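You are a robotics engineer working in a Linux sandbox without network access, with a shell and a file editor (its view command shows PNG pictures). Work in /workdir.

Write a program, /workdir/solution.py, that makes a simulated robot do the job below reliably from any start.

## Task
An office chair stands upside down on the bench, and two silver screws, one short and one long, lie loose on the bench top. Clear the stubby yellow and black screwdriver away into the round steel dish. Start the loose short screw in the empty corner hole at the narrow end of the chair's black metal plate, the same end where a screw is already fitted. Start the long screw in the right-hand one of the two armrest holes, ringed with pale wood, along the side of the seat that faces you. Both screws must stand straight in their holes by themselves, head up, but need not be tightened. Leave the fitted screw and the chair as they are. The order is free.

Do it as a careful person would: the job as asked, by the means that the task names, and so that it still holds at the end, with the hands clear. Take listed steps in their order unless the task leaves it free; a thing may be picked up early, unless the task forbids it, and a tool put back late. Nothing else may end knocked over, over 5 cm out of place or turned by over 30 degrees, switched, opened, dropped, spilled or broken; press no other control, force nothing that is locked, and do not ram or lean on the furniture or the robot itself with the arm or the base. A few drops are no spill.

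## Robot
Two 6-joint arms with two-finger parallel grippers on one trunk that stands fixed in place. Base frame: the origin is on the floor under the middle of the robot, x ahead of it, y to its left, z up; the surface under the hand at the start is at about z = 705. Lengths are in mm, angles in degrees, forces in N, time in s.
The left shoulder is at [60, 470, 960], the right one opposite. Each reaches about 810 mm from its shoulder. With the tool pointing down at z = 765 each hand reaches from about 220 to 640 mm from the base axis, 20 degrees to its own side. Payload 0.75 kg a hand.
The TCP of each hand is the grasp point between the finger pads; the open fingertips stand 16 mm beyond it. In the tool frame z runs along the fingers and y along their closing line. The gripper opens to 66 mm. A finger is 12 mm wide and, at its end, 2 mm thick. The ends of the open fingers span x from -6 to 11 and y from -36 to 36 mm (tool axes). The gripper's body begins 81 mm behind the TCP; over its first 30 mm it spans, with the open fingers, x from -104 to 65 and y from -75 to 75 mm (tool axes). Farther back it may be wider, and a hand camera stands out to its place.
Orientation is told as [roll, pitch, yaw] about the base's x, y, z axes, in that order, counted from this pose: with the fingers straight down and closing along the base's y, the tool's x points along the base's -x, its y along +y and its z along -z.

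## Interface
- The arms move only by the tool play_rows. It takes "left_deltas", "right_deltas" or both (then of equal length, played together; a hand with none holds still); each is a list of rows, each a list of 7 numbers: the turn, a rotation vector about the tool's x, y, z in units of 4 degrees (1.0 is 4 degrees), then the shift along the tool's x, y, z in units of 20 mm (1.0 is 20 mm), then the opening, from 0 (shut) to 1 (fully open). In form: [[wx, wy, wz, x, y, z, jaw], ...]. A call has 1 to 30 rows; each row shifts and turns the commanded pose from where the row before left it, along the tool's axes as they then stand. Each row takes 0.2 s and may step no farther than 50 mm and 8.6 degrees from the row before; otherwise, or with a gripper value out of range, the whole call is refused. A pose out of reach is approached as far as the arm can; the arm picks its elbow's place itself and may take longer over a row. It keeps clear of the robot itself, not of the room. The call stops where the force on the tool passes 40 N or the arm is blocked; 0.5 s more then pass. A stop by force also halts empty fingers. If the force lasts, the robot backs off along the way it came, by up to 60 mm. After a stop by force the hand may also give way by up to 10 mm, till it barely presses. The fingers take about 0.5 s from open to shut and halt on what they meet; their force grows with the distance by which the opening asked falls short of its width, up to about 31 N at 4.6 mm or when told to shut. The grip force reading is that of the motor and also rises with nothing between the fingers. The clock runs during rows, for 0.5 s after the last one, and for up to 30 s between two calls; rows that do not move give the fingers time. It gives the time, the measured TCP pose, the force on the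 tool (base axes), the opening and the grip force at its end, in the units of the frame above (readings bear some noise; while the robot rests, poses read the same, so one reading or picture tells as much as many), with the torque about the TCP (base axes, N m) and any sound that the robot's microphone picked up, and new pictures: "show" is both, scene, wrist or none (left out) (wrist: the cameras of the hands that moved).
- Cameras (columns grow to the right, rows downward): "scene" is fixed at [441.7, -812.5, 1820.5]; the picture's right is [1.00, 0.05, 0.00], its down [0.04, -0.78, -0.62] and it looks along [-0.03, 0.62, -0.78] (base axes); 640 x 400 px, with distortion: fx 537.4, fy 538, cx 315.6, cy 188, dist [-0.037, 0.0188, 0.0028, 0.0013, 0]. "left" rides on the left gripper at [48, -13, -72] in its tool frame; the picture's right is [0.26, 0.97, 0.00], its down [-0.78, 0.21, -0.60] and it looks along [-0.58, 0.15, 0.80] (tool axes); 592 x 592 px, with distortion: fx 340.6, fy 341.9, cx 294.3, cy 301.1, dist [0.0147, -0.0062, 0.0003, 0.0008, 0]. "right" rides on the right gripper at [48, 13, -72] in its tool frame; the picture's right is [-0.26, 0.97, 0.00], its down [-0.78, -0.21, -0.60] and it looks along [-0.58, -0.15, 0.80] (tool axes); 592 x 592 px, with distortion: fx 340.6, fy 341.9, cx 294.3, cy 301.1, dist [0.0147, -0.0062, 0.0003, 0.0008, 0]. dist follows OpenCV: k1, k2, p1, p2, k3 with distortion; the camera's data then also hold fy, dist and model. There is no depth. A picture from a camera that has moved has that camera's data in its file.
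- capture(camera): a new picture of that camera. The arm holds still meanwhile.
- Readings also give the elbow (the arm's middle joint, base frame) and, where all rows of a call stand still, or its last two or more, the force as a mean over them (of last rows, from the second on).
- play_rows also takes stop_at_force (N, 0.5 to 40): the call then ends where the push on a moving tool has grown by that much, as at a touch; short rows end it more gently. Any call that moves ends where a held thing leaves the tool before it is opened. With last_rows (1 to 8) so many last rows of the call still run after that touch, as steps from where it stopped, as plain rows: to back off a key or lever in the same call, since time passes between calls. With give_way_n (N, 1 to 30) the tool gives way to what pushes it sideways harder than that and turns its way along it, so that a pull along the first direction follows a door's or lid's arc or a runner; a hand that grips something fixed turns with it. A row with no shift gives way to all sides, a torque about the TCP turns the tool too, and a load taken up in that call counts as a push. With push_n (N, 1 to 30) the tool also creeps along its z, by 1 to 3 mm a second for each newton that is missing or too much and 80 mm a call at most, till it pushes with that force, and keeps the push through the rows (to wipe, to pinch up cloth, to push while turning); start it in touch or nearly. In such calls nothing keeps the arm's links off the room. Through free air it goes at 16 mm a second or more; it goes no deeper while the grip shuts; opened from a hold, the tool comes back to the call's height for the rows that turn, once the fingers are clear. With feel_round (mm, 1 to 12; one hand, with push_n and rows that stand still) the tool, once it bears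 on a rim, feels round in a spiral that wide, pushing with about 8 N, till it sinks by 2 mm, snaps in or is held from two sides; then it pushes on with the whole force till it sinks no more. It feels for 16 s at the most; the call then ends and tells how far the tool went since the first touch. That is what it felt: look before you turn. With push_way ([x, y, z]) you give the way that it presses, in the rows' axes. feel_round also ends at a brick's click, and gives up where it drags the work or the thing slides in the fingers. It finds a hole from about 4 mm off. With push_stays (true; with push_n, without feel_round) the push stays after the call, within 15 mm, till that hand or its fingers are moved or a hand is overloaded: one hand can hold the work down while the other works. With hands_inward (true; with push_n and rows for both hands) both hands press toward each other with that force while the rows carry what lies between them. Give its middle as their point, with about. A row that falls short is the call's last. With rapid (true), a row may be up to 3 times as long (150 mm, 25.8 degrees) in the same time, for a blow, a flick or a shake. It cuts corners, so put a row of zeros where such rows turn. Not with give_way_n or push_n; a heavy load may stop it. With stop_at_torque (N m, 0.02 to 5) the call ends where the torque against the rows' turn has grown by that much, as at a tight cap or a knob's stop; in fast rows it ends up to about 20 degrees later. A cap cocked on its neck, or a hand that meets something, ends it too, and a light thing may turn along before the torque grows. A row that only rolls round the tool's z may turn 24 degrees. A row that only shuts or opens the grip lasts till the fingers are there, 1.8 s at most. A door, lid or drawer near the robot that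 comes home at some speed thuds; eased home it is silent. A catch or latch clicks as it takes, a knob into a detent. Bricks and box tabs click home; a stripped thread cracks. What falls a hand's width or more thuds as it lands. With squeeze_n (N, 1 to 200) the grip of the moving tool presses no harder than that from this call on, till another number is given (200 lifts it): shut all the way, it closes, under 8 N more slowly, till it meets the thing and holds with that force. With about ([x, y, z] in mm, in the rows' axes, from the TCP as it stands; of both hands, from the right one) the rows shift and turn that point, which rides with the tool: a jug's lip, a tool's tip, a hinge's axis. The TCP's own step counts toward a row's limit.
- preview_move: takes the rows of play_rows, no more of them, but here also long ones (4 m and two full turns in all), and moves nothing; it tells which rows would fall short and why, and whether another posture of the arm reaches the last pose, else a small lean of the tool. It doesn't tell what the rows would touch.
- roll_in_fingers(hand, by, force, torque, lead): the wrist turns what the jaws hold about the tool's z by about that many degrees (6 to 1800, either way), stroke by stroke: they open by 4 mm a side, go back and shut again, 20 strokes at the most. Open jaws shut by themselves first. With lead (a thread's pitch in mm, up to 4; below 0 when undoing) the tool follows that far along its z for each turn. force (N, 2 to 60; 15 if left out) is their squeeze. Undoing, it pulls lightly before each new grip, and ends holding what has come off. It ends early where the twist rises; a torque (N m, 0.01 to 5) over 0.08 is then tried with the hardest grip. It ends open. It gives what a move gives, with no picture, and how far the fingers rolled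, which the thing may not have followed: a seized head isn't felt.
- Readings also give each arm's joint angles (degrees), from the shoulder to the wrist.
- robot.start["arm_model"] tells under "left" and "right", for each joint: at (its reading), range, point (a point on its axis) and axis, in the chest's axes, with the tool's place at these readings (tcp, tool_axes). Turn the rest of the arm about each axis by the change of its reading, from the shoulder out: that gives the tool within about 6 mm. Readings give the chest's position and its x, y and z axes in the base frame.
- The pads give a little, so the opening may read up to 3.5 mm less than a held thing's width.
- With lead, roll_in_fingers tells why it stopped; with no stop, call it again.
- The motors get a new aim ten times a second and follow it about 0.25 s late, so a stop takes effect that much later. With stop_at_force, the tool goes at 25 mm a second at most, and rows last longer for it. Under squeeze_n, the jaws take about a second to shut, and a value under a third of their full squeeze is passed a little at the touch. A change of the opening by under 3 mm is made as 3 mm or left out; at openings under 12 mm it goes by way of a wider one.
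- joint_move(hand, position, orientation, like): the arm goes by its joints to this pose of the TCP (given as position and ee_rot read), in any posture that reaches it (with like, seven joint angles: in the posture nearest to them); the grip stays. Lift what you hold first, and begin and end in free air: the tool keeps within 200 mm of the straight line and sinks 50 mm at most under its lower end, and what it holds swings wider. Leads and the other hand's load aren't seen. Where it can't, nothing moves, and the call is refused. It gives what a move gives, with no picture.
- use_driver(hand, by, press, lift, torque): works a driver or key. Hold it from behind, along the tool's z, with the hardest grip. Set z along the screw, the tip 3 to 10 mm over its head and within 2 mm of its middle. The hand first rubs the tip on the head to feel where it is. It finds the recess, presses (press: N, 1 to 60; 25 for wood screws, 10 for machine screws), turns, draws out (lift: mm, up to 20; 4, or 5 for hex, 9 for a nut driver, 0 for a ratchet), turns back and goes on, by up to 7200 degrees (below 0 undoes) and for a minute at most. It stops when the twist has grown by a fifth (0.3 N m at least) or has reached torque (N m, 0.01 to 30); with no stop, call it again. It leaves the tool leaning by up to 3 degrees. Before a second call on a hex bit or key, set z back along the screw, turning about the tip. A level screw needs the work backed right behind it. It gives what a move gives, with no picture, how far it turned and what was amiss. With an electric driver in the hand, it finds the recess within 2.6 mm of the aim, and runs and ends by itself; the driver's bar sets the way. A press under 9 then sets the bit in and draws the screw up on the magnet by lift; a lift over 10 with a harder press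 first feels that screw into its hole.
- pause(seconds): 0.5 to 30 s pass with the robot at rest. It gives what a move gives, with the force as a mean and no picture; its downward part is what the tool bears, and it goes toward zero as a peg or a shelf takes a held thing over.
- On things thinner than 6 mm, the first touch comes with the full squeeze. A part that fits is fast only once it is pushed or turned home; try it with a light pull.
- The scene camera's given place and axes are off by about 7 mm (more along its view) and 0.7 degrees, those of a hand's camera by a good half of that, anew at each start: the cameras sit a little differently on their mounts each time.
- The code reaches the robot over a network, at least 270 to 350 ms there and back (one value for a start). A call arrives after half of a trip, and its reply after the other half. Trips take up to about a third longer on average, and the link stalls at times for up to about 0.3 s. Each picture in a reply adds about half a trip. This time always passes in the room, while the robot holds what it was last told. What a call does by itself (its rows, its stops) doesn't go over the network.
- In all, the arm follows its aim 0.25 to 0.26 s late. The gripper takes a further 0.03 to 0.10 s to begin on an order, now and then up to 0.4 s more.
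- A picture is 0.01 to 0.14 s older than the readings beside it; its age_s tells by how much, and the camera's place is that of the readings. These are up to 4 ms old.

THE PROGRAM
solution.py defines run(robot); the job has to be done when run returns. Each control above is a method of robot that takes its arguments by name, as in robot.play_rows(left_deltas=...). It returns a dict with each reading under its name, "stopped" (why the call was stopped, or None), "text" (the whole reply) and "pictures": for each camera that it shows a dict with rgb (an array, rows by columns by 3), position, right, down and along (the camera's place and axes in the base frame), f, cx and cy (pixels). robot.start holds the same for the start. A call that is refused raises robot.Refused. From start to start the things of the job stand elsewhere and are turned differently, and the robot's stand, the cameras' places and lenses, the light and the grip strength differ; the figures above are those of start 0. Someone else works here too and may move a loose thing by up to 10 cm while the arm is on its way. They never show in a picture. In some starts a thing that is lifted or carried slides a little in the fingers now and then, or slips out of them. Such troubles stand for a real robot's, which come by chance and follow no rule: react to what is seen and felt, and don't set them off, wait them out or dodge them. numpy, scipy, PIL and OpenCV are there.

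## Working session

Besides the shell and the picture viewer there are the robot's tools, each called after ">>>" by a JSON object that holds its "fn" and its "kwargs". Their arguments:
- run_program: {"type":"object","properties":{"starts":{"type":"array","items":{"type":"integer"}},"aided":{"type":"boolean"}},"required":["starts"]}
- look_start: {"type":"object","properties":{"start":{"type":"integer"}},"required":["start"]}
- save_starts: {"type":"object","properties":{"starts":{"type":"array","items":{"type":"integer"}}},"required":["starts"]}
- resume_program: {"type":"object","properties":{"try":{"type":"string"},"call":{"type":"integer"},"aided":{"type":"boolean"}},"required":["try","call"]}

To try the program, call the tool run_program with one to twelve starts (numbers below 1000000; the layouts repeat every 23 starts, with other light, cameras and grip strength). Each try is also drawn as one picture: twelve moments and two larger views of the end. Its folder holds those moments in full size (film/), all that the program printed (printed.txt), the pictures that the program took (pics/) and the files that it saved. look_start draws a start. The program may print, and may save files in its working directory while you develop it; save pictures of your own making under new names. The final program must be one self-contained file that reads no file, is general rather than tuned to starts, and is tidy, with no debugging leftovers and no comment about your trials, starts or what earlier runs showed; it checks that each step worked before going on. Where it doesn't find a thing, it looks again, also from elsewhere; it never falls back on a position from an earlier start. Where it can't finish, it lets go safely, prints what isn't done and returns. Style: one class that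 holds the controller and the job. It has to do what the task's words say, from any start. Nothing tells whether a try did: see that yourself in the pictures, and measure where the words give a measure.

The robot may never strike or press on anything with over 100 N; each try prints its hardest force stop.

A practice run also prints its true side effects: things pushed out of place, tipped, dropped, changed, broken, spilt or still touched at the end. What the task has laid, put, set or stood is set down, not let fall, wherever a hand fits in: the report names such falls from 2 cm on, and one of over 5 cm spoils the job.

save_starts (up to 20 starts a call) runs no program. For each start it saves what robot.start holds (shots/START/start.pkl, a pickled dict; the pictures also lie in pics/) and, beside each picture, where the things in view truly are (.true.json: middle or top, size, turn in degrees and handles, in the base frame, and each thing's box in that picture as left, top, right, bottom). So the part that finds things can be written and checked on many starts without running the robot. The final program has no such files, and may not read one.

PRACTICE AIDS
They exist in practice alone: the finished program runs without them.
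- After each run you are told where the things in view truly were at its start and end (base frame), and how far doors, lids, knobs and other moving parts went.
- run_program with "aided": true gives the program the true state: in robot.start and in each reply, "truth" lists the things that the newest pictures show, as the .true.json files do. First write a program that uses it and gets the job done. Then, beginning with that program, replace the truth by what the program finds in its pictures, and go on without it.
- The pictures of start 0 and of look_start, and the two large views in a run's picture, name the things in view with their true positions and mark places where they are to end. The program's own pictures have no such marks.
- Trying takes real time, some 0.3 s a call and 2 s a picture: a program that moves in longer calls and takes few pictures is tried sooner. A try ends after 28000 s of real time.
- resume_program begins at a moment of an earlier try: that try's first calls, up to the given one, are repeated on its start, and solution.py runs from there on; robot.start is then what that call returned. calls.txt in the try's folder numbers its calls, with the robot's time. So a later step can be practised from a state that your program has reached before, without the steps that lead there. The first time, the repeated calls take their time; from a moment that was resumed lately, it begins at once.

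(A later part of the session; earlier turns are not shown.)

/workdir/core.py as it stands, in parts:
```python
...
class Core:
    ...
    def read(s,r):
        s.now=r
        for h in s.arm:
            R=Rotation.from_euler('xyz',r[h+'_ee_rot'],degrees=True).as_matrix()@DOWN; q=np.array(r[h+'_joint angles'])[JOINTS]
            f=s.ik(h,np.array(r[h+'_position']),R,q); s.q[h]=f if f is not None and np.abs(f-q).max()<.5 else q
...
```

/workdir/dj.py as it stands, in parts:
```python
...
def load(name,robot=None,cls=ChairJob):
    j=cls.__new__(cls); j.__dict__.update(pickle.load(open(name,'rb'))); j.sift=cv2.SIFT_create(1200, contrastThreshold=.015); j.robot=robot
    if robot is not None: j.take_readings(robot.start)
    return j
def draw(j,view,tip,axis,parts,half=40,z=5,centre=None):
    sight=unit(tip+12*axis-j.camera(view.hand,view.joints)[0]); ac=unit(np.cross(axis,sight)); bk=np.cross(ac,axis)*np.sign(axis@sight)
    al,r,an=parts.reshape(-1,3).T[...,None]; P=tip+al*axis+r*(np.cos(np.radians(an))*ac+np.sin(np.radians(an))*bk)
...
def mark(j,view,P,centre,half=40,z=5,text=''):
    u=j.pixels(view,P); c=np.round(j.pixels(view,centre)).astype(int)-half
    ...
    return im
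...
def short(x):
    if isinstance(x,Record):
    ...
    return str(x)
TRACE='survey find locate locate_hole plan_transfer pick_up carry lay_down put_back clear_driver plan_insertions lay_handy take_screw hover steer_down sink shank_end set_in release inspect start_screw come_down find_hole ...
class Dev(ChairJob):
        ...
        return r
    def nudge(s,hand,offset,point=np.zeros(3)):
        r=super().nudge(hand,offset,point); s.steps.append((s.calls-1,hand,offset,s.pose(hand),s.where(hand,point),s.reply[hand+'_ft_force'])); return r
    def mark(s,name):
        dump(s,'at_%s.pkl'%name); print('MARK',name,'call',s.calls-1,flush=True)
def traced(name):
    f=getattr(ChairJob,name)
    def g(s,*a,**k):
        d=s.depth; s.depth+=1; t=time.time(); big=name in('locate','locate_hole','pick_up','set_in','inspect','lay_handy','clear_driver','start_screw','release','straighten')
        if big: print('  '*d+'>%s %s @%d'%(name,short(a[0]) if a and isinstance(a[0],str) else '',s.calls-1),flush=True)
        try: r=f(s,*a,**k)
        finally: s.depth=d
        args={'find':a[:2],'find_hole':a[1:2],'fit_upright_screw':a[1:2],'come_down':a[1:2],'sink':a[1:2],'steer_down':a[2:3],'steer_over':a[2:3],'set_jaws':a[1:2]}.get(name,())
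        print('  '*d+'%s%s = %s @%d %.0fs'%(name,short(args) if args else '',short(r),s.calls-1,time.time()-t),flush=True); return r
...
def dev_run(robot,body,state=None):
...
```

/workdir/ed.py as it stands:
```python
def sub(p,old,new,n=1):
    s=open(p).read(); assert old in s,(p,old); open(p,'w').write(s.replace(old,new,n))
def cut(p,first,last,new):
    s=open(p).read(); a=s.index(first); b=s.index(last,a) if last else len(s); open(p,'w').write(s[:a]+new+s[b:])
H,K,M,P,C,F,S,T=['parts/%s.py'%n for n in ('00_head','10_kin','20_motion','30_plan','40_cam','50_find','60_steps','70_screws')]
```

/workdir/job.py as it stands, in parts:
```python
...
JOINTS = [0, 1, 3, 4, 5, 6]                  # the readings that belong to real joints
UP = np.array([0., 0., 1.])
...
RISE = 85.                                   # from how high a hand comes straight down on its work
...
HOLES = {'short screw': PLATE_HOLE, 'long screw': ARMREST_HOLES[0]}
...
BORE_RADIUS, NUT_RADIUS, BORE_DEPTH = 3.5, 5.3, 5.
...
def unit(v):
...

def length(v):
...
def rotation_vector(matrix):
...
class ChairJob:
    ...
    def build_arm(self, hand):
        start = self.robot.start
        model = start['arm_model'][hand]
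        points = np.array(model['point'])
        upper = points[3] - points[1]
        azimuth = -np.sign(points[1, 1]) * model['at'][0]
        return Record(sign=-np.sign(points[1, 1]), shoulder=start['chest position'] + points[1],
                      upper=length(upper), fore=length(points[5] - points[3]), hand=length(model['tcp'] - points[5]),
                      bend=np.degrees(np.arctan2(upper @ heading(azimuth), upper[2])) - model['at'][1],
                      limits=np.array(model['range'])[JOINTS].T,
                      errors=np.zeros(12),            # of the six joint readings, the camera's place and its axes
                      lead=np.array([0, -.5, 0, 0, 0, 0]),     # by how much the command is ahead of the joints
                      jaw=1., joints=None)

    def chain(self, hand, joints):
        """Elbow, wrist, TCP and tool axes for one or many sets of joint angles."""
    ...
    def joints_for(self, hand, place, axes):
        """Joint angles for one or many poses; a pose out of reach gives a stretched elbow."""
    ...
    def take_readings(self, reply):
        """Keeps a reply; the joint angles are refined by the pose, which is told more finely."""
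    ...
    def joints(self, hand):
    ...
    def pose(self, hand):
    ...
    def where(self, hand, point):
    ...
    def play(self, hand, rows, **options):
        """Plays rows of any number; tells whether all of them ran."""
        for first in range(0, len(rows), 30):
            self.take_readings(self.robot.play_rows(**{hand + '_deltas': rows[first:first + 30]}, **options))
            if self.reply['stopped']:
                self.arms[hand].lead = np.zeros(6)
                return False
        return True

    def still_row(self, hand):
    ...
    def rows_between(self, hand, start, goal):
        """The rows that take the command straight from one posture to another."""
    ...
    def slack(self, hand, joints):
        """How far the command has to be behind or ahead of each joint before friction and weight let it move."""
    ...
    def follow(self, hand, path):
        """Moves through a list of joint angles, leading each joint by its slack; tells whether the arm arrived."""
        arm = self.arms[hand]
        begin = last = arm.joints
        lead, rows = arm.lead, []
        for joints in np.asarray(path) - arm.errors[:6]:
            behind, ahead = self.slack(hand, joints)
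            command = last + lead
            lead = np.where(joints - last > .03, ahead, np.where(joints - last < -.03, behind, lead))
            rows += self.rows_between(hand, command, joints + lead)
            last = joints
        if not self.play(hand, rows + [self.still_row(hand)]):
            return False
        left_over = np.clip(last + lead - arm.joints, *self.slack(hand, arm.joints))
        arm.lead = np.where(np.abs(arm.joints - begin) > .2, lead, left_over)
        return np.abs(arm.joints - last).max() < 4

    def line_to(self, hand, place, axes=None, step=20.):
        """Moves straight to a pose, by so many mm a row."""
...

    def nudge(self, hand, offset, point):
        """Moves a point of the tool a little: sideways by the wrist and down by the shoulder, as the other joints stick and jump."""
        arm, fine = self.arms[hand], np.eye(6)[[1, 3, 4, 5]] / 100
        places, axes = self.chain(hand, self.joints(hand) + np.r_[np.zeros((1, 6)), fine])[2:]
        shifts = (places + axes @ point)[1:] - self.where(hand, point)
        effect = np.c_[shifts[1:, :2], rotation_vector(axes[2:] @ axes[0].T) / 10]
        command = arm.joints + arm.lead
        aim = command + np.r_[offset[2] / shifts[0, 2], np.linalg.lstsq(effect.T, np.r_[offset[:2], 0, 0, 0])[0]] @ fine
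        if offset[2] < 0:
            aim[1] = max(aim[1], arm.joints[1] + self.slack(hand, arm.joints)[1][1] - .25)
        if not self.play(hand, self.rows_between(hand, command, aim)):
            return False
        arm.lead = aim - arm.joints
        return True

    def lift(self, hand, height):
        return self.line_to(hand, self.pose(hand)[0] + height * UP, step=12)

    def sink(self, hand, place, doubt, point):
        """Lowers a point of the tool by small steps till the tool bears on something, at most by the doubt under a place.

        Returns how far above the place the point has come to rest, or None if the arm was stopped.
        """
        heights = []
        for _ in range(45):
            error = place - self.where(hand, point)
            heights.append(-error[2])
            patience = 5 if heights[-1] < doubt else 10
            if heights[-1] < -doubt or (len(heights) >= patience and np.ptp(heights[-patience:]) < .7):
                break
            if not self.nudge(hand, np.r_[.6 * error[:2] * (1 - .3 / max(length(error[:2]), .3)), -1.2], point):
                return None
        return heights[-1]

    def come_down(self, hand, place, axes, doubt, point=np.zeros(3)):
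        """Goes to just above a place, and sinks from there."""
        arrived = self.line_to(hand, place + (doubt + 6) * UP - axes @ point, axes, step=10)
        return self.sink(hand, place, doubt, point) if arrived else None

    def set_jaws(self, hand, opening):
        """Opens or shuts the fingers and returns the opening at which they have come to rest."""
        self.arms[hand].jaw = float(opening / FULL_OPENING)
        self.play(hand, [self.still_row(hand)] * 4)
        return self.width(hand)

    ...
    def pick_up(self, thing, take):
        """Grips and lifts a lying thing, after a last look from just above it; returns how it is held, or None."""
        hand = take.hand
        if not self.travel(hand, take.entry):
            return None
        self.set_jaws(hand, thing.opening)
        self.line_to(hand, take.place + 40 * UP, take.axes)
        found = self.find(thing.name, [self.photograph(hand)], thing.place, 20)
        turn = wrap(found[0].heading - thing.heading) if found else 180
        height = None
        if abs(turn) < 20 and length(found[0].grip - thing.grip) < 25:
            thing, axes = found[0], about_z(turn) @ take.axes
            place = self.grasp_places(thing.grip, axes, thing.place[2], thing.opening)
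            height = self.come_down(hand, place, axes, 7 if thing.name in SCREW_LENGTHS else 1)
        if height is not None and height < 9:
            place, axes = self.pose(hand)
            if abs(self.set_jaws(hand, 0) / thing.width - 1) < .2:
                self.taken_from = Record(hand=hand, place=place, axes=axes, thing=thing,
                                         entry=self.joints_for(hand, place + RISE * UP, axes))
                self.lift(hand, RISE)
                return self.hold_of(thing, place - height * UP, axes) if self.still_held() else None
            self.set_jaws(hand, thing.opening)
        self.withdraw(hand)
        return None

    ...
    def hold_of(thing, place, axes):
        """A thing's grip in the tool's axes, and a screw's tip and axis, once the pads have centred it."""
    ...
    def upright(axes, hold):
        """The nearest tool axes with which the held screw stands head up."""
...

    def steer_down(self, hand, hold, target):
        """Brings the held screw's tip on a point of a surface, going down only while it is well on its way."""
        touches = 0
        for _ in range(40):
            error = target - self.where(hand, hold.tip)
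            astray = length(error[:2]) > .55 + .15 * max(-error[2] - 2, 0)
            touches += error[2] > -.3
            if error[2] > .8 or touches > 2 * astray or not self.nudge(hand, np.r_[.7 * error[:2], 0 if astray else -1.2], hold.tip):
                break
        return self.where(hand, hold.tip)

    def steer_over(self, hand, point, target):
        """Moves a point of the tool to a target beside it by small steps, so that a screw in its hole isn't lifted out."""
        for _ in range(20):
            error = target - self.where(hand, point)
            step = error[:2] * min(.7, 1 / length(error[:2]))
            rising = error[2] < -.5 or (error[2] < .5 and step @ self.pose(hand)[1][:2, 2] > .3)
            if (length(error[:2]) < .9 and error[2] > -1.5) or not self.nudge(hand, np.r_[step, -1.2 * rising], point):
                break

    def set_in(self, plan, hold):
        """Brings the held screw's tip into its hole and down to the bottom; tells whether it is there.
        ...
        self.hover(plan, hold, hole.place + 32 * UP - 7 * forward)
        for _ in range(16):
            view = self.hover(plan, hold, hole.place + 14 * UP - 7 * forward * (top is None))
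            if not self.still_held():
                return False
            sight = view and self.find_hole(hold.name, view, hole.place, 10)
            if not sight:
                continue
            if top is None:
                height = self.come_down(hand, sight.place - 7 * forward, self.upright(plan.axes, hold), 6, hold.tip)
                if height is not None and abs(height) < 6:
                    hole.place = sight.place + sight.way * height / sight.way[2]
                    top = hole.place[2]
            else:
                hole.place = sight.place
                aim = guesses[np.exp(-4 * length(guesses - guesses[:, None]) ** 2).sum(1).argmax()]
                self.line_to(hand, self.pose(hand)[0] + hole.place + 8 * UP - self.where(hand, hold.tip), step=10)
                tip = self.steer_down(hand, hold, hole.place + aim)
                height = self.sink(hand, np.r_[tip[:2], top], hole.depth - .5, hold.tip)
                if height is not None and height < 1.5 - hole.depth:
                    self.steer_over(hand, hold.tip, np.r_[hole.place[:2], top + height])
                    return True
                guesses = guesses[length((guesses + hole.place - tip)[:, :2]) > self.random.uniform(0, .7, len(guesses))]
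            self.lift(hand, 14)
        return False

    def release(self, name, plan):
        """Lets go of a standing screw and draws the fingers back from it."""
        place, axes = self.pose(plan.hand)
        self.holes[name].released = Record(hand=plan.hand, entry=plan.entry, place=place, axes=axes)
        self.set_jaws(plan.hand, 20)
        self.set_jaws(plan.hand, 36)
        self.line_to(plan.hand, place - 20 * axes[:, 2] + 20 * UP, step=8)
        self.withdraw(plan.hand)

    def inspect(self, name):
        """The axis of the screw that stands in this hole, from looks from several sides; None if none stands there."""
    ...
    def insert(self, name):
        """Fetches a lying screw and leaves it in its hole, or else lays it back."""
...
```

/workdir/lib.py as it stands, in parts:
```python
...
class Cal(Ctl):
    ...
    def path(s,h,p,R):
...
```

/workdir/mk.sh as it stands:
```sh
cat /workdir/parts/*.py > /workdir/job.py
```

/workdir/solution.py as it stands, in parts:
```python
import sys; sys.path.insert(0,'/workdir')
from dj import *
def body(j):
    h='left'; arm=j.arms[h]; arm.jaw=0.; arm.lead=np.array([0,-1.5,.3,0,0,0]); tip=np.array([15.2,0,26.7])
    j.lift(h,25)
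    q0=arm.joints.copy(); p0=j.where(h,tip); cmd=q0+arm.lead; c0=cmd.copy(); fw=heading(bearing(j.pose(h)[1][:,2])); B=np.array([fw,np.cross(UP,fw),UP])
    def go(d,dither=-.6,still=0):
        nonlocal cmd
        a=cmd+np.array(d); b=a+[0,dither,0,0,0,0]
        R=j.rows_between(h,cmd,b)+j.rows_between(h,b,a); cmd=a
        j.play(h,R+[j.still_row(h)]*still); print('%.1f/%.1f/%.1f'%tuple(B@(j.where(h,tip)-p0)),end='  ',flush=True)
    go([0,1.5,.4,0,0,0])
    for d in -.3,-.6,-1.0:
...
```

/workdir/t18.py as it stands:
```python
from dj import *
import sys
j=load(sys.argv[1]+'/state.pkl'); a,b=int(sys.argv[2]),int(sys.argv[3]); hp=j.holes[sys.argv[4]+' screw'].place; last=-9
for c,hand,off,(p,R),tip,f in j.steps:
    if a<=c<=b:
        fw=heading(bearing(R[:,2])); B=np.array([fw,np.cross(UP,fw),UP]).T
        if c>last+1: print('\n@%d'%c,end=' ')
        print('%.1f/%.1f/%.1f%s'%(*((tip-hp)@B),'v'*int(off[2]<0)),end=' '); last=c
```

```bash
cd /workdir && cat > e1.py <<'EOF'
from ed import *
cut(M,'    def nudge(','    def lift(','''    def nudge(self, hand, offset, point):
        """Moves a point of the tool a little, sideways by the wrist and up or down by the shoulder.

        The arm ignores a very small change of its aim, so the rows go by way of a slightly higher one.
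        """
        arm, fine = self.arms[hand], np.eye(6)[[1, 3, 4, 5]] / 100
        places, axes = self.chain(hand, self.joints(hand) + np.r_[np.zeros((1, 6)), fine])[2:]
        shifts = (places + axes @ point)[1:] - self.where(hand, point)
        effect = np.c_[shifts[1:, :2], rotation_vector(axes[2:] @ axes[0].T) / 10]
        command = arm.joints + arm.lead
        behind, ahead = self.slack(hand, arm.joints)
        arm.lead[1] = behind[1] if offset[2] > 0 else max(arm.lead[1], ahead[1] - .15)
        aim = arm.joints + arm.lead
        aim += np.r_[offset[2] / shifts[0, 2], np.linalg.lstsq(effect.T, np.r_[offset[:2], 0, 0, 0])[0]] @ fine
        higher = aim + 3 / shifts[0, 2] * fine[0]
        if not self.play(hand, self.rows_between(hand, command, higher) + self.rows_between(hand, higher, aim)):
            return False
        arm.lead = aim - arm.joints
        return True

    def aim_at(self, hand, point, target):
        """Steers a point of the tool till the shoulder's creep, which alone is smooth, is carrying it down on a target."""
        for _ in range(60):
            spot = self.where(hand, point)
            reach = spot - self.arms[hand].shoulder
            height, way = spot[2] - target[2], np.cross(np.cross(UP, reach), reach)
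            miss = (target - spot + way * height / way[2])[:2]
            if length(miss) < .3 + .04 * abs(height - 2.5) and height < 5:
                if height < 2.5:
                    break
                self.play(hand, [self.still_row(hand)])
            elif not self.nudge(hand, np.r_[.8 * miss, 3 if height < 2 else -1 if height > 6 else 0], point):
                break

    def creep(self, hand, point, lowest):
        """Waits while the shoulder's creep lowers a point of the tool, till it rests or passes a level; returns its place."""
        trail, begin = [], self.where(hand, point)[2]
        for _ in range(80):
            trail.append(self.where(hand, point))
            if trail[-1][2] < lowest or (len(trail) > 3 and trail[-4][2] - trail[-1][2] < .25):
                break
            if trail[-1][2] > begin - 4:
                self.play(hand, [self.still_row(hand)])
            elif self.nudge(hand, np.zeros(3), point):
                trail, begin = [], self.where(hand, point)[2]
        return self.where(hand, point)

''')
cut(T,'    def steer_down(','    def steer_over(','')
cut(T,'            if top is None:\n                height','    def release(','''            if top is None:
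                self.line_to(hand, self.pose(hand)[0] + sight.place - 6 * forward + 9 * UP - self.where(hand, hold.tip), step=10)
                self.nudge(hand, -UP, hold.tip)
                height = self.creep(hand, hold.tip, sight.place[2] - 7)[2] - sight.place[2]
                if abs(height) < 7:
                    hole.place = sight.place + sight.way * height / sight.way[2]
                    top = hole.place[2]
            else:
                hole.place = sight.place
                aim = guesses[np.exp(-4 * length(guesses - guesses[:, None]) ** 2).sum(1).argmax()]
                self.line_to(hand, self.pose(hand)[0] + hole.place + 8 * UP - self.where(hand, hold.tip), step=10)
                self.aim_at(hand, hold.tip, hole.place + aim - HOLES[hold.name][2] * UP)
                tip = self.creep(hand, hold.tip, top - hole.depth - 1)
                if tip[2] < top - hole.depth + 1.5:
                    return True
                guesses = guesses[length((guesses + hole.place - tip)[:, :2]) > self.random.uniform(0, .7, len(guesses))]
            self.nudge(hand, 4 * UP, hold.tip)
        return False

''')
s=open('dj.py').read()
s=s.replace("steer_down sink","aim_at creep sink").replace("'steer_down':a[2:3]","'aim_at':a[2:3]")
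s=s.replace("""    def nudge(s,hand,offset,point=np.zeros(3)):
        r=super().nudge(hand,offset,point); s.steps.append((s.calls-1,hand,offset,s.pose(hand),s.where(hand,point),s.reply[hand+'_ft_force'])); return r
""","""    point=np.zeros(3)
    def nudge(s,hand,offset,point=np.zeros(3)):
        s.point=point; s.busy=True; r=super().nudge(hand,offset,point); s.busy=False; s.steps.append((s.calls-1,hand,offset,s.pose(hand),s.where(hand,point),s.arms[hand].lead)); return r
    def play(s,hand,rows,**o):
        r=super().play(hand,rows,**o)
        if len(rows)==1 and not o: s.steps.append((s.calls-1,hand,None,s.pose(hand),s.where(hand,s.point),None))
        return r
""")
open('dj.py','w').write(s)
sub('t18.py',"'v'*int(off[2]<0)","'' if off is None else 'v' if off[2]<0 else '^' if off[2]>0 else '*'")
open('solution.py','w').write('''import sys; sys.path.insert(0,'/workdir')
from dj import *
def body(j):
    name='short screw'; j.arms['left'].jaw=0.; j.arms['left'].lead=np.array([0,-1.5,.3,0,0,0]); j.steps=[]; j.all=[]
    j.holes[name].place=np.array([640.4,83.7,783.3])
    p,R=j.pose('left'); plan=Record(hand='left',axes=R,entry=j.joints('left'))
    hold=Record(name=name,tip=np.array([15.2,0,26.7]),axis=unit([-.74,0,-.68])); j.taken_from=Record(hand='left',thing=Record(width=11.3,name=name))
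    ok=j.set_in(plan,hold); j.hold=hold; j.plan=plan
    j.mark('in')
    if ok: j.release(name,plan); j.inspect(name)
def run(robot): dev_run(robot,body,state='/workdir/runs/035_start3/at_c905.pkl')
''')
EOF
python3 e1.py && sh mk.sh && python3 -c "import dj"
```

```text
(no output)
```

>>> {"fn": "resume_program", "kwargs": {"try": "035_start3", "call": 132, "aided": true}}

```text
start 3: the program ran to its end; ended at 506 s after 162 calls; force stops 0; side effects: screw short is still touched; picture: runs/041_start3/film.png
truly, at the start (base frame, mm): stubby screwdriver middle [515.0, -56.0, 801.0], turned -17.0 degrees; screw dish middle [274.0, -54.0, 718.0], turned -87.0 degrees; short screw middle [364.0, 169.0, 710.0], turned 0.0 degrees; near left plate hole top [641.0, 80.0, 780.0], turned -102.0 degrees; long screw middle [335.0, 86.0, 710.0], turned -90.0 degrees; near right armrest hole top [510.0, -65.0, 780.0], turned -102.0 degrees; castor middle [399.0, -2.0, 1167.0], turned -102.0 degrees; castor middle [645.0, 251.0, 1167.0], turned -102.0 degrees; castor socket middle [567.0, -296.0, 1135.0], turned to 0.0 degrees (shut 0.0, open 360.0); gas lift middle [700.0, -27.0, 1061.0], slid to -0.0 (shut -100.0, open 0.0); five-star base middle [700.0, -27.0, 1120.0], turned to -0.0 degrees (shut 0.0, open 360.0); red screwdriver middle [694.0, 143.0, 800.0], turned 174.0 degrees; tilt housing middle [700.0, -34.0, 840.0], turned to -0.0 degrees (shut 0.0, open 12.0)
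truly, at the end (base frame, mm): stubby screwdriver middle [280.0, -56.0, 726.0], turned -45.0 degrees; screw dish middle [274.0, -54.0, 718.0], turned -87.0 degrees; short screw middle [641.0, 82.0, 813.0], turned 112.0 degrees; near left plate hole top [641.0, 80.0, 780.0], turned -102.0 degrees; long screw middle [335.0, 86.0, 710.0], turned -90.0 degrees; near right armrest hole top [510.0, -65.0, 780.0], turned -102.0 degrees; red screwdriver middle [694.0, 143.0, 800.0], turned 174.0 degrees; short screw middle [759.0, 80.0, 779.0], turned -82.0 degrees; tilt mechanism middle [700.0, -21.0, 803.0], turned -90.0 degrees; tilt housing middle [700.0, -34.0, 840.0], turned to -0.0 degrees (shut 0.0, open 12.0); chair seat middle [718.0, -13.0, 745.0], turned -102.0 degrees; height lever middle [797.0, -2.0, 845.0], turned to -0.0 degrees (shut 0.0, open 12.0); tension knob middle [700.0, -101.0, 852.0], turned to 360.0 degrees (shut 0.0, open 1440.0); gas lift middle [700.0, -27.0, 1061.0], slid to -0.0 (shut -100.0, open 0.0); five-star base middle [700.0, -27.0, 1120.0], turned to -0.0 degrees (shut 0.0, open 360.0); castor middle [645.0, 251.0, 1167.0], turned -102.0 degrees
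truly, parts that move: castor socket turns from 0 (shut) to 360 (open) degrees: 0 at the start, 0 to 0 on the way, 0 at the end; gas lift slides from -100 (shut) to 0 (open) mm: -0 at the start, -0 to -0 on the way, -0 at the end; five-star base turns from 0 (shut) to 360 (open) degrees: -0 at the start, -0 to -0 on the way, -0 at the end; tilt housing turns from 0 (shut) to 12 (open) degrees: -0 at the start, -0 to -0 on the way, -0 at the end; tension knob turns from 0 (shut) to 1440 (open) degrees: 360 at the start, 360 to 360 on the way, 360 at the end; height lever turns from 0 (shut) to 12 (open) degrees: -0 at the start, -0 to -0 on the way, -0 at the end
212 s
```

```bash
cd /workdir && cat > lg.sh <<'EOF'
grep -v "set_jaws\|hover =\|dish\|take_screw =" $1/log.txt | sed 's/fit_upright_screw/fus/; s/tip=[^ ]* axis=[^ ]* //; s/name=[a-z]* screw //; s/entry=[^}]*//g; s/<view \([lr]\)[a-z]* /<\1/g' | tr -s ' ' | cut -c1-${2:-170}
EOF
sh lg.sh runs/041_start3 | head -70; python3 t18.py runs/041_start3 0 9000 short | head -c 6000
```

```text
>set_in @905
 fus[<l0>] = {aside=0.67 raised=-0.26 lean=-3.91 score=0.19} @907 0s
 shank_end = [-1.20, 1.64] @907 0s
 fus[<l1>] = {aside=-0.02 raised=1.46 lean=-0.64 score=0.25} @909 0s
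 shank_end = [-1.40, 1.17] @909 0s
 find_hole[<l1>] = {way=[0.59,-0.66,-0.46] place=[641.6,82.9,783.3] score=0.81} @910 0s
 creep = [638.7,87.,791.7] @929 17s
 fus[<l2>] = {aside=-0.00 raised=1.41 lean=0.03 score=0.24} @932 0s
 shank_end = [-1.50, 1.26] @932 0s
 find_hole[<l2>] = {way=[0.59,-0.67,-0.46] place=[641.8,82.3,783.3] score=0.79} @933 0s
 creep = [639.3,85.3,793.6] @938 3s
 fus[<l3>] = {aside=0.03 raised=1.43 lean=0.30 score=0.24} @941 0s
 shank_end = [-1.30, 1.30] @941 0s
 find_hole[<l3>] = {way=[0.6,-0.66,-0.45] place=[641.8,82.7,783.3] score=0.82} @942 0s
 creep = [639.,87.,793.] @947 4s
 fus[<l4>] = {aside=-0.02 raised=1.43 lean=-0.21 score=0.24} @950 0s
 shank_end = [-1.50, 1.17] @950 0s
 find_hole[<l4>] = {way=[0.58,-0.67,-0.47] place=[641.6,82.9,783.3] score=0.79} @951 0s
 creep = [639.7,86.7,794.9] @956 3s
 fus[<l5>] = {aside=-0.05 raised=1.14 lean=-0.28 score=0.23} @959 0s
 shank_end = [-0.90, 1.08] @959 0s
 find_hole[<l5>] = {way=[0.59,-0.68,-0.44] place=[642.,82.5,783.3] score=0.82} @960 0s
 creep = [638.,86.3,791.8] @965 3s
 fus[<l6>] = {aside=0.06 raised=1.21 lean=0.11 score=0.21} @968 0s
 shank_end = [-1.40, 1.11] @968 0s
 find_hole[<l6>] = {way=[0.59,-0.66,-0.46] place=[641.6,82.9,783.3] score=0.79} @969 0s
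 creep = [640.,87.2,793.9] @975 4s
 fus[<l7>] = {aside=-0.01 raised=1.35 lean=0.17 score=0.23} @978 0s
 shank_end = [-1.30, 1.32] @978 0s
 find_hole[<l7>] = {way=[0.59,-0.67,-0.45] place=[641.6,82.9,783.3] score=0.82} @979 0s
 creep = [640.2,88.1,793.3] @984 3s
 fus[<l8>] = {aside=0.10 raised=0.97 lean=1.27 score=0.21} @987 0s
 shank_end = [-1.00, 1.50] @987 0s
 find_hole[<l8>] = {way=[0.6,-0.66,-0.45] place=[642.,82.7,783.3] score=0.83} @988 0s
 creep = [640.6,87.2,792.9] @993 3s
 fus[<l9>] = {aside=-0.10 raised=1.31 lean=-1.64 score=0.22} @996 0s
 shank_end = [-1.30, 1.25] @996 0s
 find_hole[<l9>] = {way=[0.6,-0.66,-0.45] place=[642.2,82.3,783.3] score=0.82} @997 0s
 creep = [637.1,86.3,791.6] @1002 3s
 fus[<l10>] = {aside=0.00 raised=1.32 lean=0.16 score=0.23} @1005 0s
 shank_end = [-1.40, 1.24] @1005 0s
 find_hole[<l10>] = {way=[0.6,-0.66,-0.45] place=[642.,82.1,783.3] score=0.81} @1006 0s
 creep = [637.8,85.4,794.] @1011 3s
 fus[<l11>] = {aside=-0.05 raised=1.17 lean=-0.03 score=0.22} @1014 0s
 shank_end = [-1.10, 1.56] @1014 0s
 find_hole[<l11>] = {way=[0.57,-0.68,-0.46] place=[641.4,83.1,783.3] score=0.77} @1015 0s
 creep = [639.5,86.8,794.3] @1020 3s
 fus[<l12>] = {aside=0.04 raised=1.29 lean=0.01 score=0.23} @1023 0s
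 shank_end = [-1.30, 1.58] @1023 0s
 find_hole[<l12>] = {way=[0.6,-0.67,-0.45] place=[641.8,82.9,783.3] score=0.83} @1024 0s
 creep = [639.,86.2,793.3] @1030 4s
 fus[<l13>] = {aside=0.01 raised=1.33 lean=-0.01 score=0.25} @1033 0s
 shank_end = [-1.40, 1.11] @1033 0s
 find_hole[<l13>] = {way=[0.59,-0.67,-0.46] place=[641.8,82.7,783.3] score=0.77} @1034 0s
 creep = [639.,87.,793.1] @1039 3s
 fus[<l14>] = {aside=0.00 raised=1.43 lean=0.06 score=0.24} @1042 0s
 shank_end = [-1.40, 1.02] @1042 0s
 find_hole[<l14>] = {way=[0.58,-0.67,-0.46] place=[641.6,82.7,783.3] score=0.77} @1043 0s
 creep = [640.,85.8,794.5] @1048 3s
 fus[<l15>] = {aside=-0.01 raised=1.38 lean=-0.07 score=0.24} @1051 0s
 shank_end = [-1.30, 1.33] @1051 0s
 find_hole[<l15>] = {way=[0.6,-0.67,-0.44] place=[642.4,82.5,783.3] score=0.84} @1052 0s
 creep = [638.1,85.3,793.6] @1057 3s
 fus[<l16>] = {aside=0.01 raised=1.30 lean=0.03 score=0.24} @1060 0s
 shank_end = [-1.30, 0.99] @1060 0s
 find_hole[<l16>] = {way=[0.58,-0.67,-0.46] place=[641.8,82.9,783.3] score=0.76} @1061 0s
 creep = [639.3,86.5,792.4] @1066 3s
set_in = False @1067 211s
MARK in call 1067

@912 -4.3/0.8/10.8v -4.2/0.8/10.7 -4.1/0.9/10.3 -4.0/0.9/10.2 -3.9/0.8/10.0 -3.8/0.8/9.9 -3.8/0.8/9.8 -3.7/0.5/9.7 -3.7/0.5/9.6 -3.7/0.4/9.4 -3.7/0.4/9.3 -3.8/0.4/8.9 -3.8/0.4/8.9 -3.8/0.4/8.8 -3.7/0.2/8.6 -3.7/0.2/8.5 -3.7/0.2/8.5 -3.7/0.2/8.4 -2.1/0.4/13.0^ 
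@935 -2.4/-0.0/10.5v -2.1/-0.1/10.4 -2.0/-0.2/10.4 -2.0/-0.2/10.3 -0.3/0.9/15.6^ 
@944 -3.9/0.7/9.8v -3.8/0.6/9.8 -3.6/0.5/9.8 -3.5/0.5/9.7 -2.6/-0.5/12.4^ 
@953 -3.2/0.8/11.6v -3.1/0.8/11.6 -3.0/0.8/11.6 -2.9/0.9/11.6 -0.6/1.3/18.5^ 
@962 -3.9/-1.0/8.4v -3.8/-0.9/8.5 -3.6/-0.9/8.7 -3.4/-0.8/8.5 -2.8/-1.7/10.6^ 
@971 -3.6/1.7/11.4v -3.8/1.4/10.5 -3.5/1.4/10.6 -3.4/1.4/10.6 -3.2/1.5/10.6 -3.4/1.4/11.1^ 
@981 -4.2/1.6/10.1v -4.2/1.7/9.8 -4.0/1.8/9.9 -3.9/2.0/10.0 -2.2/2.3/16.5^ 
@990 -3.4/1.4/9.2v -3.2/1.5/9.3 -3.0/1.7/9.4 -2.9/1.9/9.6 -1.6/1.6/11.8^ 
@999 -4.2/-1.5/8.3v -4.1/-1.5/8.3 -4.0/-1.5/8.3 -3.9/-1.5/8.3 -2.2/-1.1/14.2^ 
@1008 -3.2/-1.5/10.6v -3.0/-1.5/10.6 -2.8/-1.5/10.7 -2.8/-1.4/10.7 -3.4/-0.9/10.8^ 
@1017 -3.6/0.9/11.0v -3.6/0.9/10.8 -3.4/0.9/10.9 -3.1/0.9/11.0 -1.4/1.3/16.3^ 
@1026 -2.9/-0.0/11.1v -3.3/-0.3/9.8 -3.1/-0.2/9.9 -3.0/-0.1/10.0 -2.9/-0.0/10.0 -1.5/0.1/14.3^ 
@1036 -4.0/0.4/9.7v -3.8/0.6/9.9 -3.6/0.5/9.9 -3.5/0.4/9.8 -3.4/0.4/10.3^ 
@1045 -2.1/0.6/11.4v -2.1/0.6/11.3 -2.0/0.6/11.3 -2.0/0.7/11.2 -1.0/0.8/13.8^ 
@1054 -3.0/-1.3/10.2v -2.8/-1.3/10.2 -2.6/-1.2/10.3 -2.5/-1.2/10.3 -2.0/-1.3/14.0^ 
@1063 -3.7/-0.0/8.7v -3.5/0.1/8.8 -3.3/0.2/9.0 -3.0/0.4/9.1 -1.9/1.1/14.2^ 
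```

```bash
cd /workdir && grep -n -i "cmd" core.py | head -20; grep -n -i "command" parts_v1/20_motion.py | head; ls dev
```

```text
16:        """How far the command has to be behind or ahead of each joint before friction and weight let it move."""
53:        """Shifts the command a little, leaving the joints' slack as it is."""
dyn.py
int.py
lag.py
map.pkl
sfm1.pkl
sfm1.py
sfm2.pkl
sfm2.py
sfm3.py
sfm4.pkl
sfm4.py
sfm5.py
sfm6.py
sfm7.py
stair.py
stair2.py
```

```bash
cd /workdir && cat dev/int.py | head -40; grep -n -i "cmd\|command" lib.py core.py dv.py | head -20
```

```text
import sys,pickle; sys.path.insert(0,'/workdir')
import numpy as np,cv2
from plot import sc
L=pickle.load(open(sys.argv[1],'rb')); E=np.vstack([l[2] for l in L]); C=[{.7:(255,0,0),1.:(0,150,0),1.4:(0,0,255)}[l[1]] for l in L for _ in l[2]]
cv2.imwrite('m.png',np.vstack([sc(range(len(E)),E[:,k],C,1900,300,line=True) for k in range(3)]))
np.set_printoptions(precision=1,linewidth=200)
for g in (.7,1,1.4): print(g,np.sqrt(np.mean([l[2]**2 for l in L if l[1]==g],0)).T)
lib.py:30:        s.r=robot; s.last=robot.start; s.cmd={}; s.jaw={}; s.n=0
lib.py:32:            s.cmd[h]=s.pose(h); s.jaw[h]=min(1,s.last[h+'_width']/66)
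lib.py:35:        p0,Ra=s.cmd[h]; p=np.asarray(p,float)
lib.py:42:        s.cmd[h]=(p,R); return out
lib.py:54:        print(h[0],'t',L['clock'],'cmd',np.round(s.cmd[h][0],1),'err',np.round(p-s.cmd[h][0],1),np.round(logr(R@s.cmd[h][1].T),1),'F',L[h+'_ft_force'],'w',L[h+'_width'],L[h+'_grasp_force'],'q',L[h+'_joint angles'])
lib.py:105:            qm=s.q(h); qc=A.ik(*s.cmd[h],qm); d=qs-qm
lib.py:121:    p,R=s.pose(h); p=p+[0,0,1]; s.last=s.r.joint_move(hand=h,position=[float(x) for x in p],orientation=[float(x) for x in to_rpy(R)],like=s.last[h+'_joint angles']); s.cmd[h]=(p,R); print('sync',s.pose(h)[0]-p)
lib.py:125:    s.last=s.r.play_rows(**{h+'_deltas':[[0,0,deg/n/4,0,0,0,s.jaw[h]]]*n},**kw); s.cmd[h]=(s.cmd[h][0],s.cmd[h][1]@rv([0,0,deg]))
```

```bash
cd /workdir && cat > e1.py <<'EOF'
from ed import *
sub(K,"""                      lead=np.array([0, -.5, 0, 0, 0, 0]),     # by how much the command is ahead of the joints
                      jaw=1., joints=None)""","""                      command=np.array(start[hand + '_joint angles'])[JOINTS] - [0, .5, 0, 0, 0, 0],
                      jaw=1., joints=None)""")
sub(M,"self.arms[hand].lead = np.zeros(6)","self.arms[hand].command = self.arms[hand].joints")
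sub(M,"lead, rows = arm.lead, []","lead, rows = arm.command - arm.joints, []")
sub(M,"arm.lead = np.where(np.abs(arm.joints - begin) > .2, lead, left_over)","arm.command = arm.joints + np.where(np.abs(arm.joints - begin) > .2, lead, left_over)")
cut(M,'    def nudge(','    def set_jaws(','''    def nudge(self, hand, offset, point):
        """Moves a point of the tool a little, sideways by the wrist and up or down by the shoulder; the other joints go slack.

        The arm ignores a very small change of its aim, so the rows go by way of a slightly higher one.
        """
        arm, fine = self.arms[hand], np.eye(6)[[1, 3, 4, 5]] / 100
        places, axes = self.chain(hand, self.joints(hand) + np.r_[np.zeros((1, 6)), fine])[2:]
        shifts = (places + axes @ point)[1:] - self.where(hand, point)
        effect = np.c_[shifts[1:, :2], rotation_vector(axes[2:] @ axes[0].T) / 10]
        behind, ahead = arm.joints + self.slack(hand, arm.joints)
        aim = np.r_[arm.joints[0], behind[1] if offset[2] > 0 else max(arm.command[1], ahead[1] - .3), arm.joints[2], arm.command[3:]]
        aim += np.r_[offset[2] / shifts[0, 2], np.linalg.lstsq(effect.T, np.r_[offset[:2], 0, 0, 0])[0]] @ fine
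        higher = aim + 3 / shifts[0, 2] * fine[0]
        rows = self.rows_between(hand, arm.command, higher) + self.rows_between(hand, higher, aim)
        arm.command = aim
        return self.play(hand, rows)

    def lift(self, hand, height):
        return self.line_to(hand, self.pose(hand)[0] + height * UP, step=12)

    def sink(self, hand, place, doubt, point, leeway=1.):
        """Lowers a point of the tool on a place till the tool bears on something, at most by the doubt under the place.

        Every new aim shakes the hand a little, so none is given while the shoulder is creeping down of itself and
        the point is bound to land within the leeway. Returns where the point has come to rest, or None if stopped.
        """
        heights = [np.inf] * 9
        for _ in range(90):
            spot = self.where(hand, point)
            reach = spot - self.arms[hand].shoulder
            height, way = spot[2] - place[2], np.cross(np.cross(UP, reach), reach)
            heights.append(height)
            if height < -doubt or max(heights[-4 if height < doubt else -10:]) - min(heights[-4:]) < .3:
                break
            miss = (place - spot + way * height / way[2])[:2]
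            astray = height > 1 and length(miss) > leeway + height / 20
            slow = height > 5 or heights[-3] - height < .4
            if not (astray or slow):
                self.play(hand, [self.still_row(hand)])
            elif not self.nudge(hand, np.r_[.8 * miss * astray, -.8 * slow], point):
                return None
        return self.where(hand, point)

    def come_down(self, hand, place, axes, doubt, point=np.zeros(3), leeway=1.):
        """Goes to just above a place, and sinks from there."""
        arrived = self.line_to(hand, place + (doubt + 5) * UP - axes @ point, axes, step=10)
        return self.sink(hand, place, doubt, point, leeway) if arrived else None

''')
sub(S,"""        height = None
        if abs(turn)""","""        rest = None
        if abs(turn)""")
sub(S,"height = self.come_down(hand, place, axes, 7 if","rest = self.come_down(hand, place, axes, 7 if")
sub(S,"""        if height is not None and height < 9:
            place, axes = self.pose(hand)
""","""        if rest is not None and rest[2] < place[2] + 9:
            axes = self.pose(hand)[1]
""")
sub(S,"""Record(hand=hand, place=place, axes=axes, thing=thing,
                                         entry=self.joints_for(hand, place + RISE * UP, axes))""","""Record(hand=hand, place=rest, axes=axes, thing=thing,
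                                         entry=self.joints_for(hand, rest + RISE * UP, axes))""")
sub(S,"self.hold_of(thing, place - height * UP, axes)","self.hold_of(thing, np.r_[rest[:2], place[2]], axes)")
cut(T,'            if top is None:\n                self.line_to','    def release(','''            if top is None:
                tip = self.come_down(hand, sight.place - 7 * forward, self.upright(plan.axes, hold), 6, hold.tip, 3.)
                if tip is not None and abs(tip[2] - sight.place[2]) < 6:
                    hole.place = sight.place + sight.way * (tip[2] - sight.place[2]) / sight.way[2]
                    top = hole.place[2]
            else:
                hole.place = sight.place
                aim = guesses[np.exp(-4 * length(guesses - guesses[:, None]) ** 2).sum(1).argmax()]
                self.line_to(hand, self.pose(hand)[0] + hole.place + 8 * UP + 2 * forward - self.where(hand, hold.tip), step=10)
                tip = self.sink(hand, hole.place + aim - HOLES[hold.name][2] * UP, BORE_DEPTH + 1, hold.tip, .3)
                if tip is None:
                    continue
                if tip[2] < top - hole.depth + 1.5:
                    return True
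                guesses = guesses[length((guesses + hole.place - tip)[:, :2]) > self.random.uniform(0, .7, len(guesses))]
            self.nudge(hand, 6 * UP, hold.tip)
        return False

''')
s=open('dj.py').read()
s=s.replace("s.where(hand,point),s.arms[hand].lead)","s.where(hand,point),s.arms[hand].command-s.arms[hand].joints)")
s=s.replace("    if robot is not None: j.take_readings(robot.start)\n","    if robot is not None:\n        j.take_readings(robot.start)\n        for a in j.arms.values(): a.command=a.joints+[0,-.9,0,0,0,0]\n")
s+='''
_hov=Dev.hover
def hov(s,plan,hold,spot):
    r=_hov(s,plan,hold,spot); v=s.all[-1]; p,R=s.pose(plan.hand)
    t=[t for t in v.truth or [] if t['name']==hold.name and t['centre'][2]>795]
    print('  '*s.depth+'HOLD',short(hold.tip),short(hold.axis),*[('true tilt %d c %s'%(t['tilt'],short((t['centre']-p)@R))) for t in t]); return r
Dev.hover=hov
'''
open('dj.py','w').write(s)
sub('solution.py',"j.arms['left'].lead=np.array([0,-1.5,.3,0,0,0]); ","")
sub('lg.sh','hover =','hover =\\|fit_upright.*NEVER\\|shank_end')
EOF
python3 e1.py && sh mk.sh && python3 -c "import dj"; grep -n "lead" job.py | head -20
```

```text
240:        """Moves through a list of joint angles, leading each joint by its slack; tells whether the arm arrived."""
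243:        lead, rows = arm.command - arm.joints, []
246:            command = last + lead
247:            lead = np.where(joints - last > .03, ahead, np.where(joints - last < -.03, behind, lead))
248:            rows += self.rows_between(hand, command, joints + lead)
252:        left_over = np.clip(last + lead - arm.joints, *self.slack(hand, arm.joints))
253:        arm.command = arm.joints + np.where(np.abs(arm.joints - begin) > .2, lead, left_over)
371:        """Postures that lead to the goal by free straight moves of the joints, or None."""
```

>>> {"fn": "resume_program", "kwargs": {"try": "035_start3", "call": 132, "aided": true}}

```text
start 3: the program ran to its end; ended at 429 s after 85 calls; force stops 0; side effects: none; picture: runs/042_start3/film.png
truly, at the start (base frame, mm): stubby screwdriver middle [515.0, -56.0, 801.0], turned -17.0 degrees; screw dish middle [274.0, -54.0, 718.0], turned -87.0 degrees; short screw middle [364.0, 169.0, 710.0], turned 0.0 degrees; near left plate hole top [641.0, 80.0, 780.0], turned -102.0 degrees; long screw middle [335.0, 86.0, 710.0], turned -90.0 degrees; near right armrest hole top [510.0, -65.0, 780.0], turned -102.0 degrees; castor middle [399.0, -2.0, 1167.0], turned -102.0 degrees; castor middle [645.0, 251.0, 1167.0], turned -102.0 degrees; castor socket middle [567.0, -296.0, 1135.0], turned to 0.0 degrees (shut 0.0, open 360.0); gas lift middle [700.0, -27.0, 1061.0], slid to -0.0 (shut -100.0, open 0.0); five-star base middle [700.0, -27.0, 1120.0], turned to -0.0 degrees (shut 0.0, open 360.0); red screwdriver middle [694.0, 143.0, 800.0], turned 174.0 degrees; tilt housing middle [700.0, -34.0, 840.0], turned to -0.0 degrees (shut 0.0, open 12.0)
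truly, at the end (base frame, mm): stubby screwdriver middle [280.0, -56.0, 726.0], turned -45.0 degrees; screw dish middle [274.0, -54.0, 718.0], turned -87.0 degrees; short screw middle [640.0, 80.0, 793.0], turned 114.0 degrees; near left plate hole top [641.0, 80.0, 780.0], turned -102.0 degrees; long screw middle [335.0, 86.0, 710.0], turned -90.0 degrees; near right armrest hole top [510.0, -65.0, 780.0], turned -102.0 degrees; tilt housing middle [700.0, -34.0, 840.0], turned to -0.0 degrees (shut 0.0, open 12.0); tilt mechanism middle [700.0, -21.0, 803.0], turned -90.0 degrees; chair seat middle [718.0, -13.0, 745.0], turned -102.0 degrees; tension knob middle [700.0, -102.0, 852.0], turned to 360.0 degrees (shut 0.0, open 1440.0); red screwdriver middle [694.0, 143.0, 800.0], turned 174.0 degrees; short screw middle [759.0, 80.0, 779.0], turned -82.0 degrees; gas lift middle [700.0, -27.0, 1061.0], slid to -0.0 (shut -100.0, open 0.0); height lever middle [797.0, -2.0, 845.0], turned to -0.0 degrees (shut 0.0, open 12.0); five-star base middle [700.0, -27.0, 1120.0], turned to -0.0 degrees (shut 0.0, open 360.0); castor middle [399.0, -2.0, 1167.0], turned -102.0 degrees
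truly, parts that move: castor socket turns from 0 (shut) to 360 (open) degrees: 0 at the start, 0 to 0 on the way, 0 at the end; gas lift slides from -100 (shut) to 0 (open) mm: -0 at the start, -0 to -0 on the way, -0 at the end; five-star base turns from 0 (shut) to 360 (open) degrees: -0 at the start, -0 to -0 on the way, -0 at the end; tilt housing turns from 0 (shut) to 12 (open) degrees: -0 at the start, -0 to -0 on the way, -0 at the end; height lever turns from 0 (shut) to 12 (open) degrees: -0 at the start, -0 to -0 on the way, -0 at the end; tension knob turns from 0 (shut) to 1440 (open) degrees: 360 at the start, 360 to 360 on the way, 360 at the end
127 s
```

```bash
cd /workdir && sh lg.sh runs/042_start3 | grep -v "fus" | head -50; python3 t18.py runs/042_start3 0 9000 short | head -c 3500
```

```text
>set_in @905
 HOLD [16.5,1.8,27.5] [-0.74,-0.08,-0.67] true tilt 4 c [1.6,-0.9,19.2]
 HOLD [16.4,1.7,27.4] [-0.74,-0.08,-0.67] true tilt 2 c [1.9,-1.3,18.9]
 find_hole[<l1>] = {way=[0.59,-0.66,-0.46] place=[641.8,82.7,783.3] score=0.78} @910 0s
 sink[[637.9,88.5,783.3]] = [634.9,87.7,784.6] @931 24s
 come_down[[637.9,88.5,783.3]] = [634.9,87.7,784.6] @931 25s
 HOLD [16.4,2.,27.4] [-0.74,-0.08,-0.66] true tilt 2 c [2.,-1.7,18.6]
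 find_hole[<l2>] = {way=[0.59,-0.64,-0.49] place=[640.3,84.2,784.6] score=0.68} @935 0s
 sink[[640.4,84.3,781.6]] = [640.1,84.4,781.] @957 26s
 HOLD [15.8,1.9,26.8] [-0.74,-0.08,-0.66] true tilt 2 c [1.6,-1.9,18.7]
 find_hole[<l3>] = {way=[0.57,-0.65,-0.5] place=[639.7,84.8,784.6] score=0.74} @961 0s
 sink[[640.,84.4,781.6]] = [640.,82.7,777.2] @980 26s
set_in = True @980 100s
MARK in call 980
TRUTH [('short screw', [640.0, 79.0, 793.0], 1), ('short screw', [759.0, 80.0, 779.0], 0)]
>release short screw @981
release = None @986 8s
>inspect short screw @986
inspect = [-0.03,0.04,1.] @990 16s
TRUTH [('short screw', [640.0, 80.0, 793.0], 3), ('short screw', [759.0, 80.0, 779.0], 0)]

@912 -3.6/1.7/11.2v -3.5/1.9/10.8v -3.4/1.4/9.9v -3.5/1.1/7.8v -4.4/1.0/6.6v -4.5/0.1/5.5v -4.0/-0.7/5.2v -4.8/-1.1/3.6v -4.9/-1.2/3.2 -4.8/-1.5/2.6 -4.9/-1.6/2.3 -5.2/-1.7/1.2 -5.3/-1.8/0.9 -5.2/-1.9/0.7 -5.2/-2.1/0.4 -5.3/-2.2/0.2 -5.4/-2.2/-0.0 -5.4/-2.2/-0.1 -4.9/-2.7/-0.1v -4.9/-2.7/0.0v -3.9/-1.3/5.1^ 
@937 3.6/0.7/7.8v 2.8/0.6/4.6v 3.2/0.6/4.7v 1.6/1.2/2.1v 2.1/1.7/2.6v 2.4/1.4/2.5v 2.6/0.6/2.1v 1.0/0.8/0.4v 0.6/0.2/-0.4* 0.7/-0.1/-0.6* 2.8/-0.4/1.0* 1.8/0.9/-0.1v 1.5/0.9/-0.6v 1.2/0.7/-0.9 1.2/0.8/-1.2 1.2/0.8/-1.4 1.2/0.9/-1.8 0.5/0.1/-3.6* 0.5/0.2/-3.6 0.5/0.2/-3.6 0.6/0.1/-3.7v -0.2/1.5/0.0^ 
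@963 2.3/0.0/8.1v 1.9/0.4/5.8v 0.4/0.2/2.5v -0.1/-0.2/0.6v 1.0/-0.9/-0.3* 2.1/0.5/-0.5* 1.0/-0.3/-4.0* 1.1/-0.3/-4.0 1.3/-0.4/-3.9 1.1/-1.0/-5.0v 1.5/-0.9/-5.7 1.5/-0.9/-5.9 1.6/-0.8/-6.0 1.6/-0.9/-7.1v 1.6/-0.8/-7.4 1.6/-0.8/-7.5 1.6/-0.7/-7.6 2.0/-0.8/-7.5v 
```

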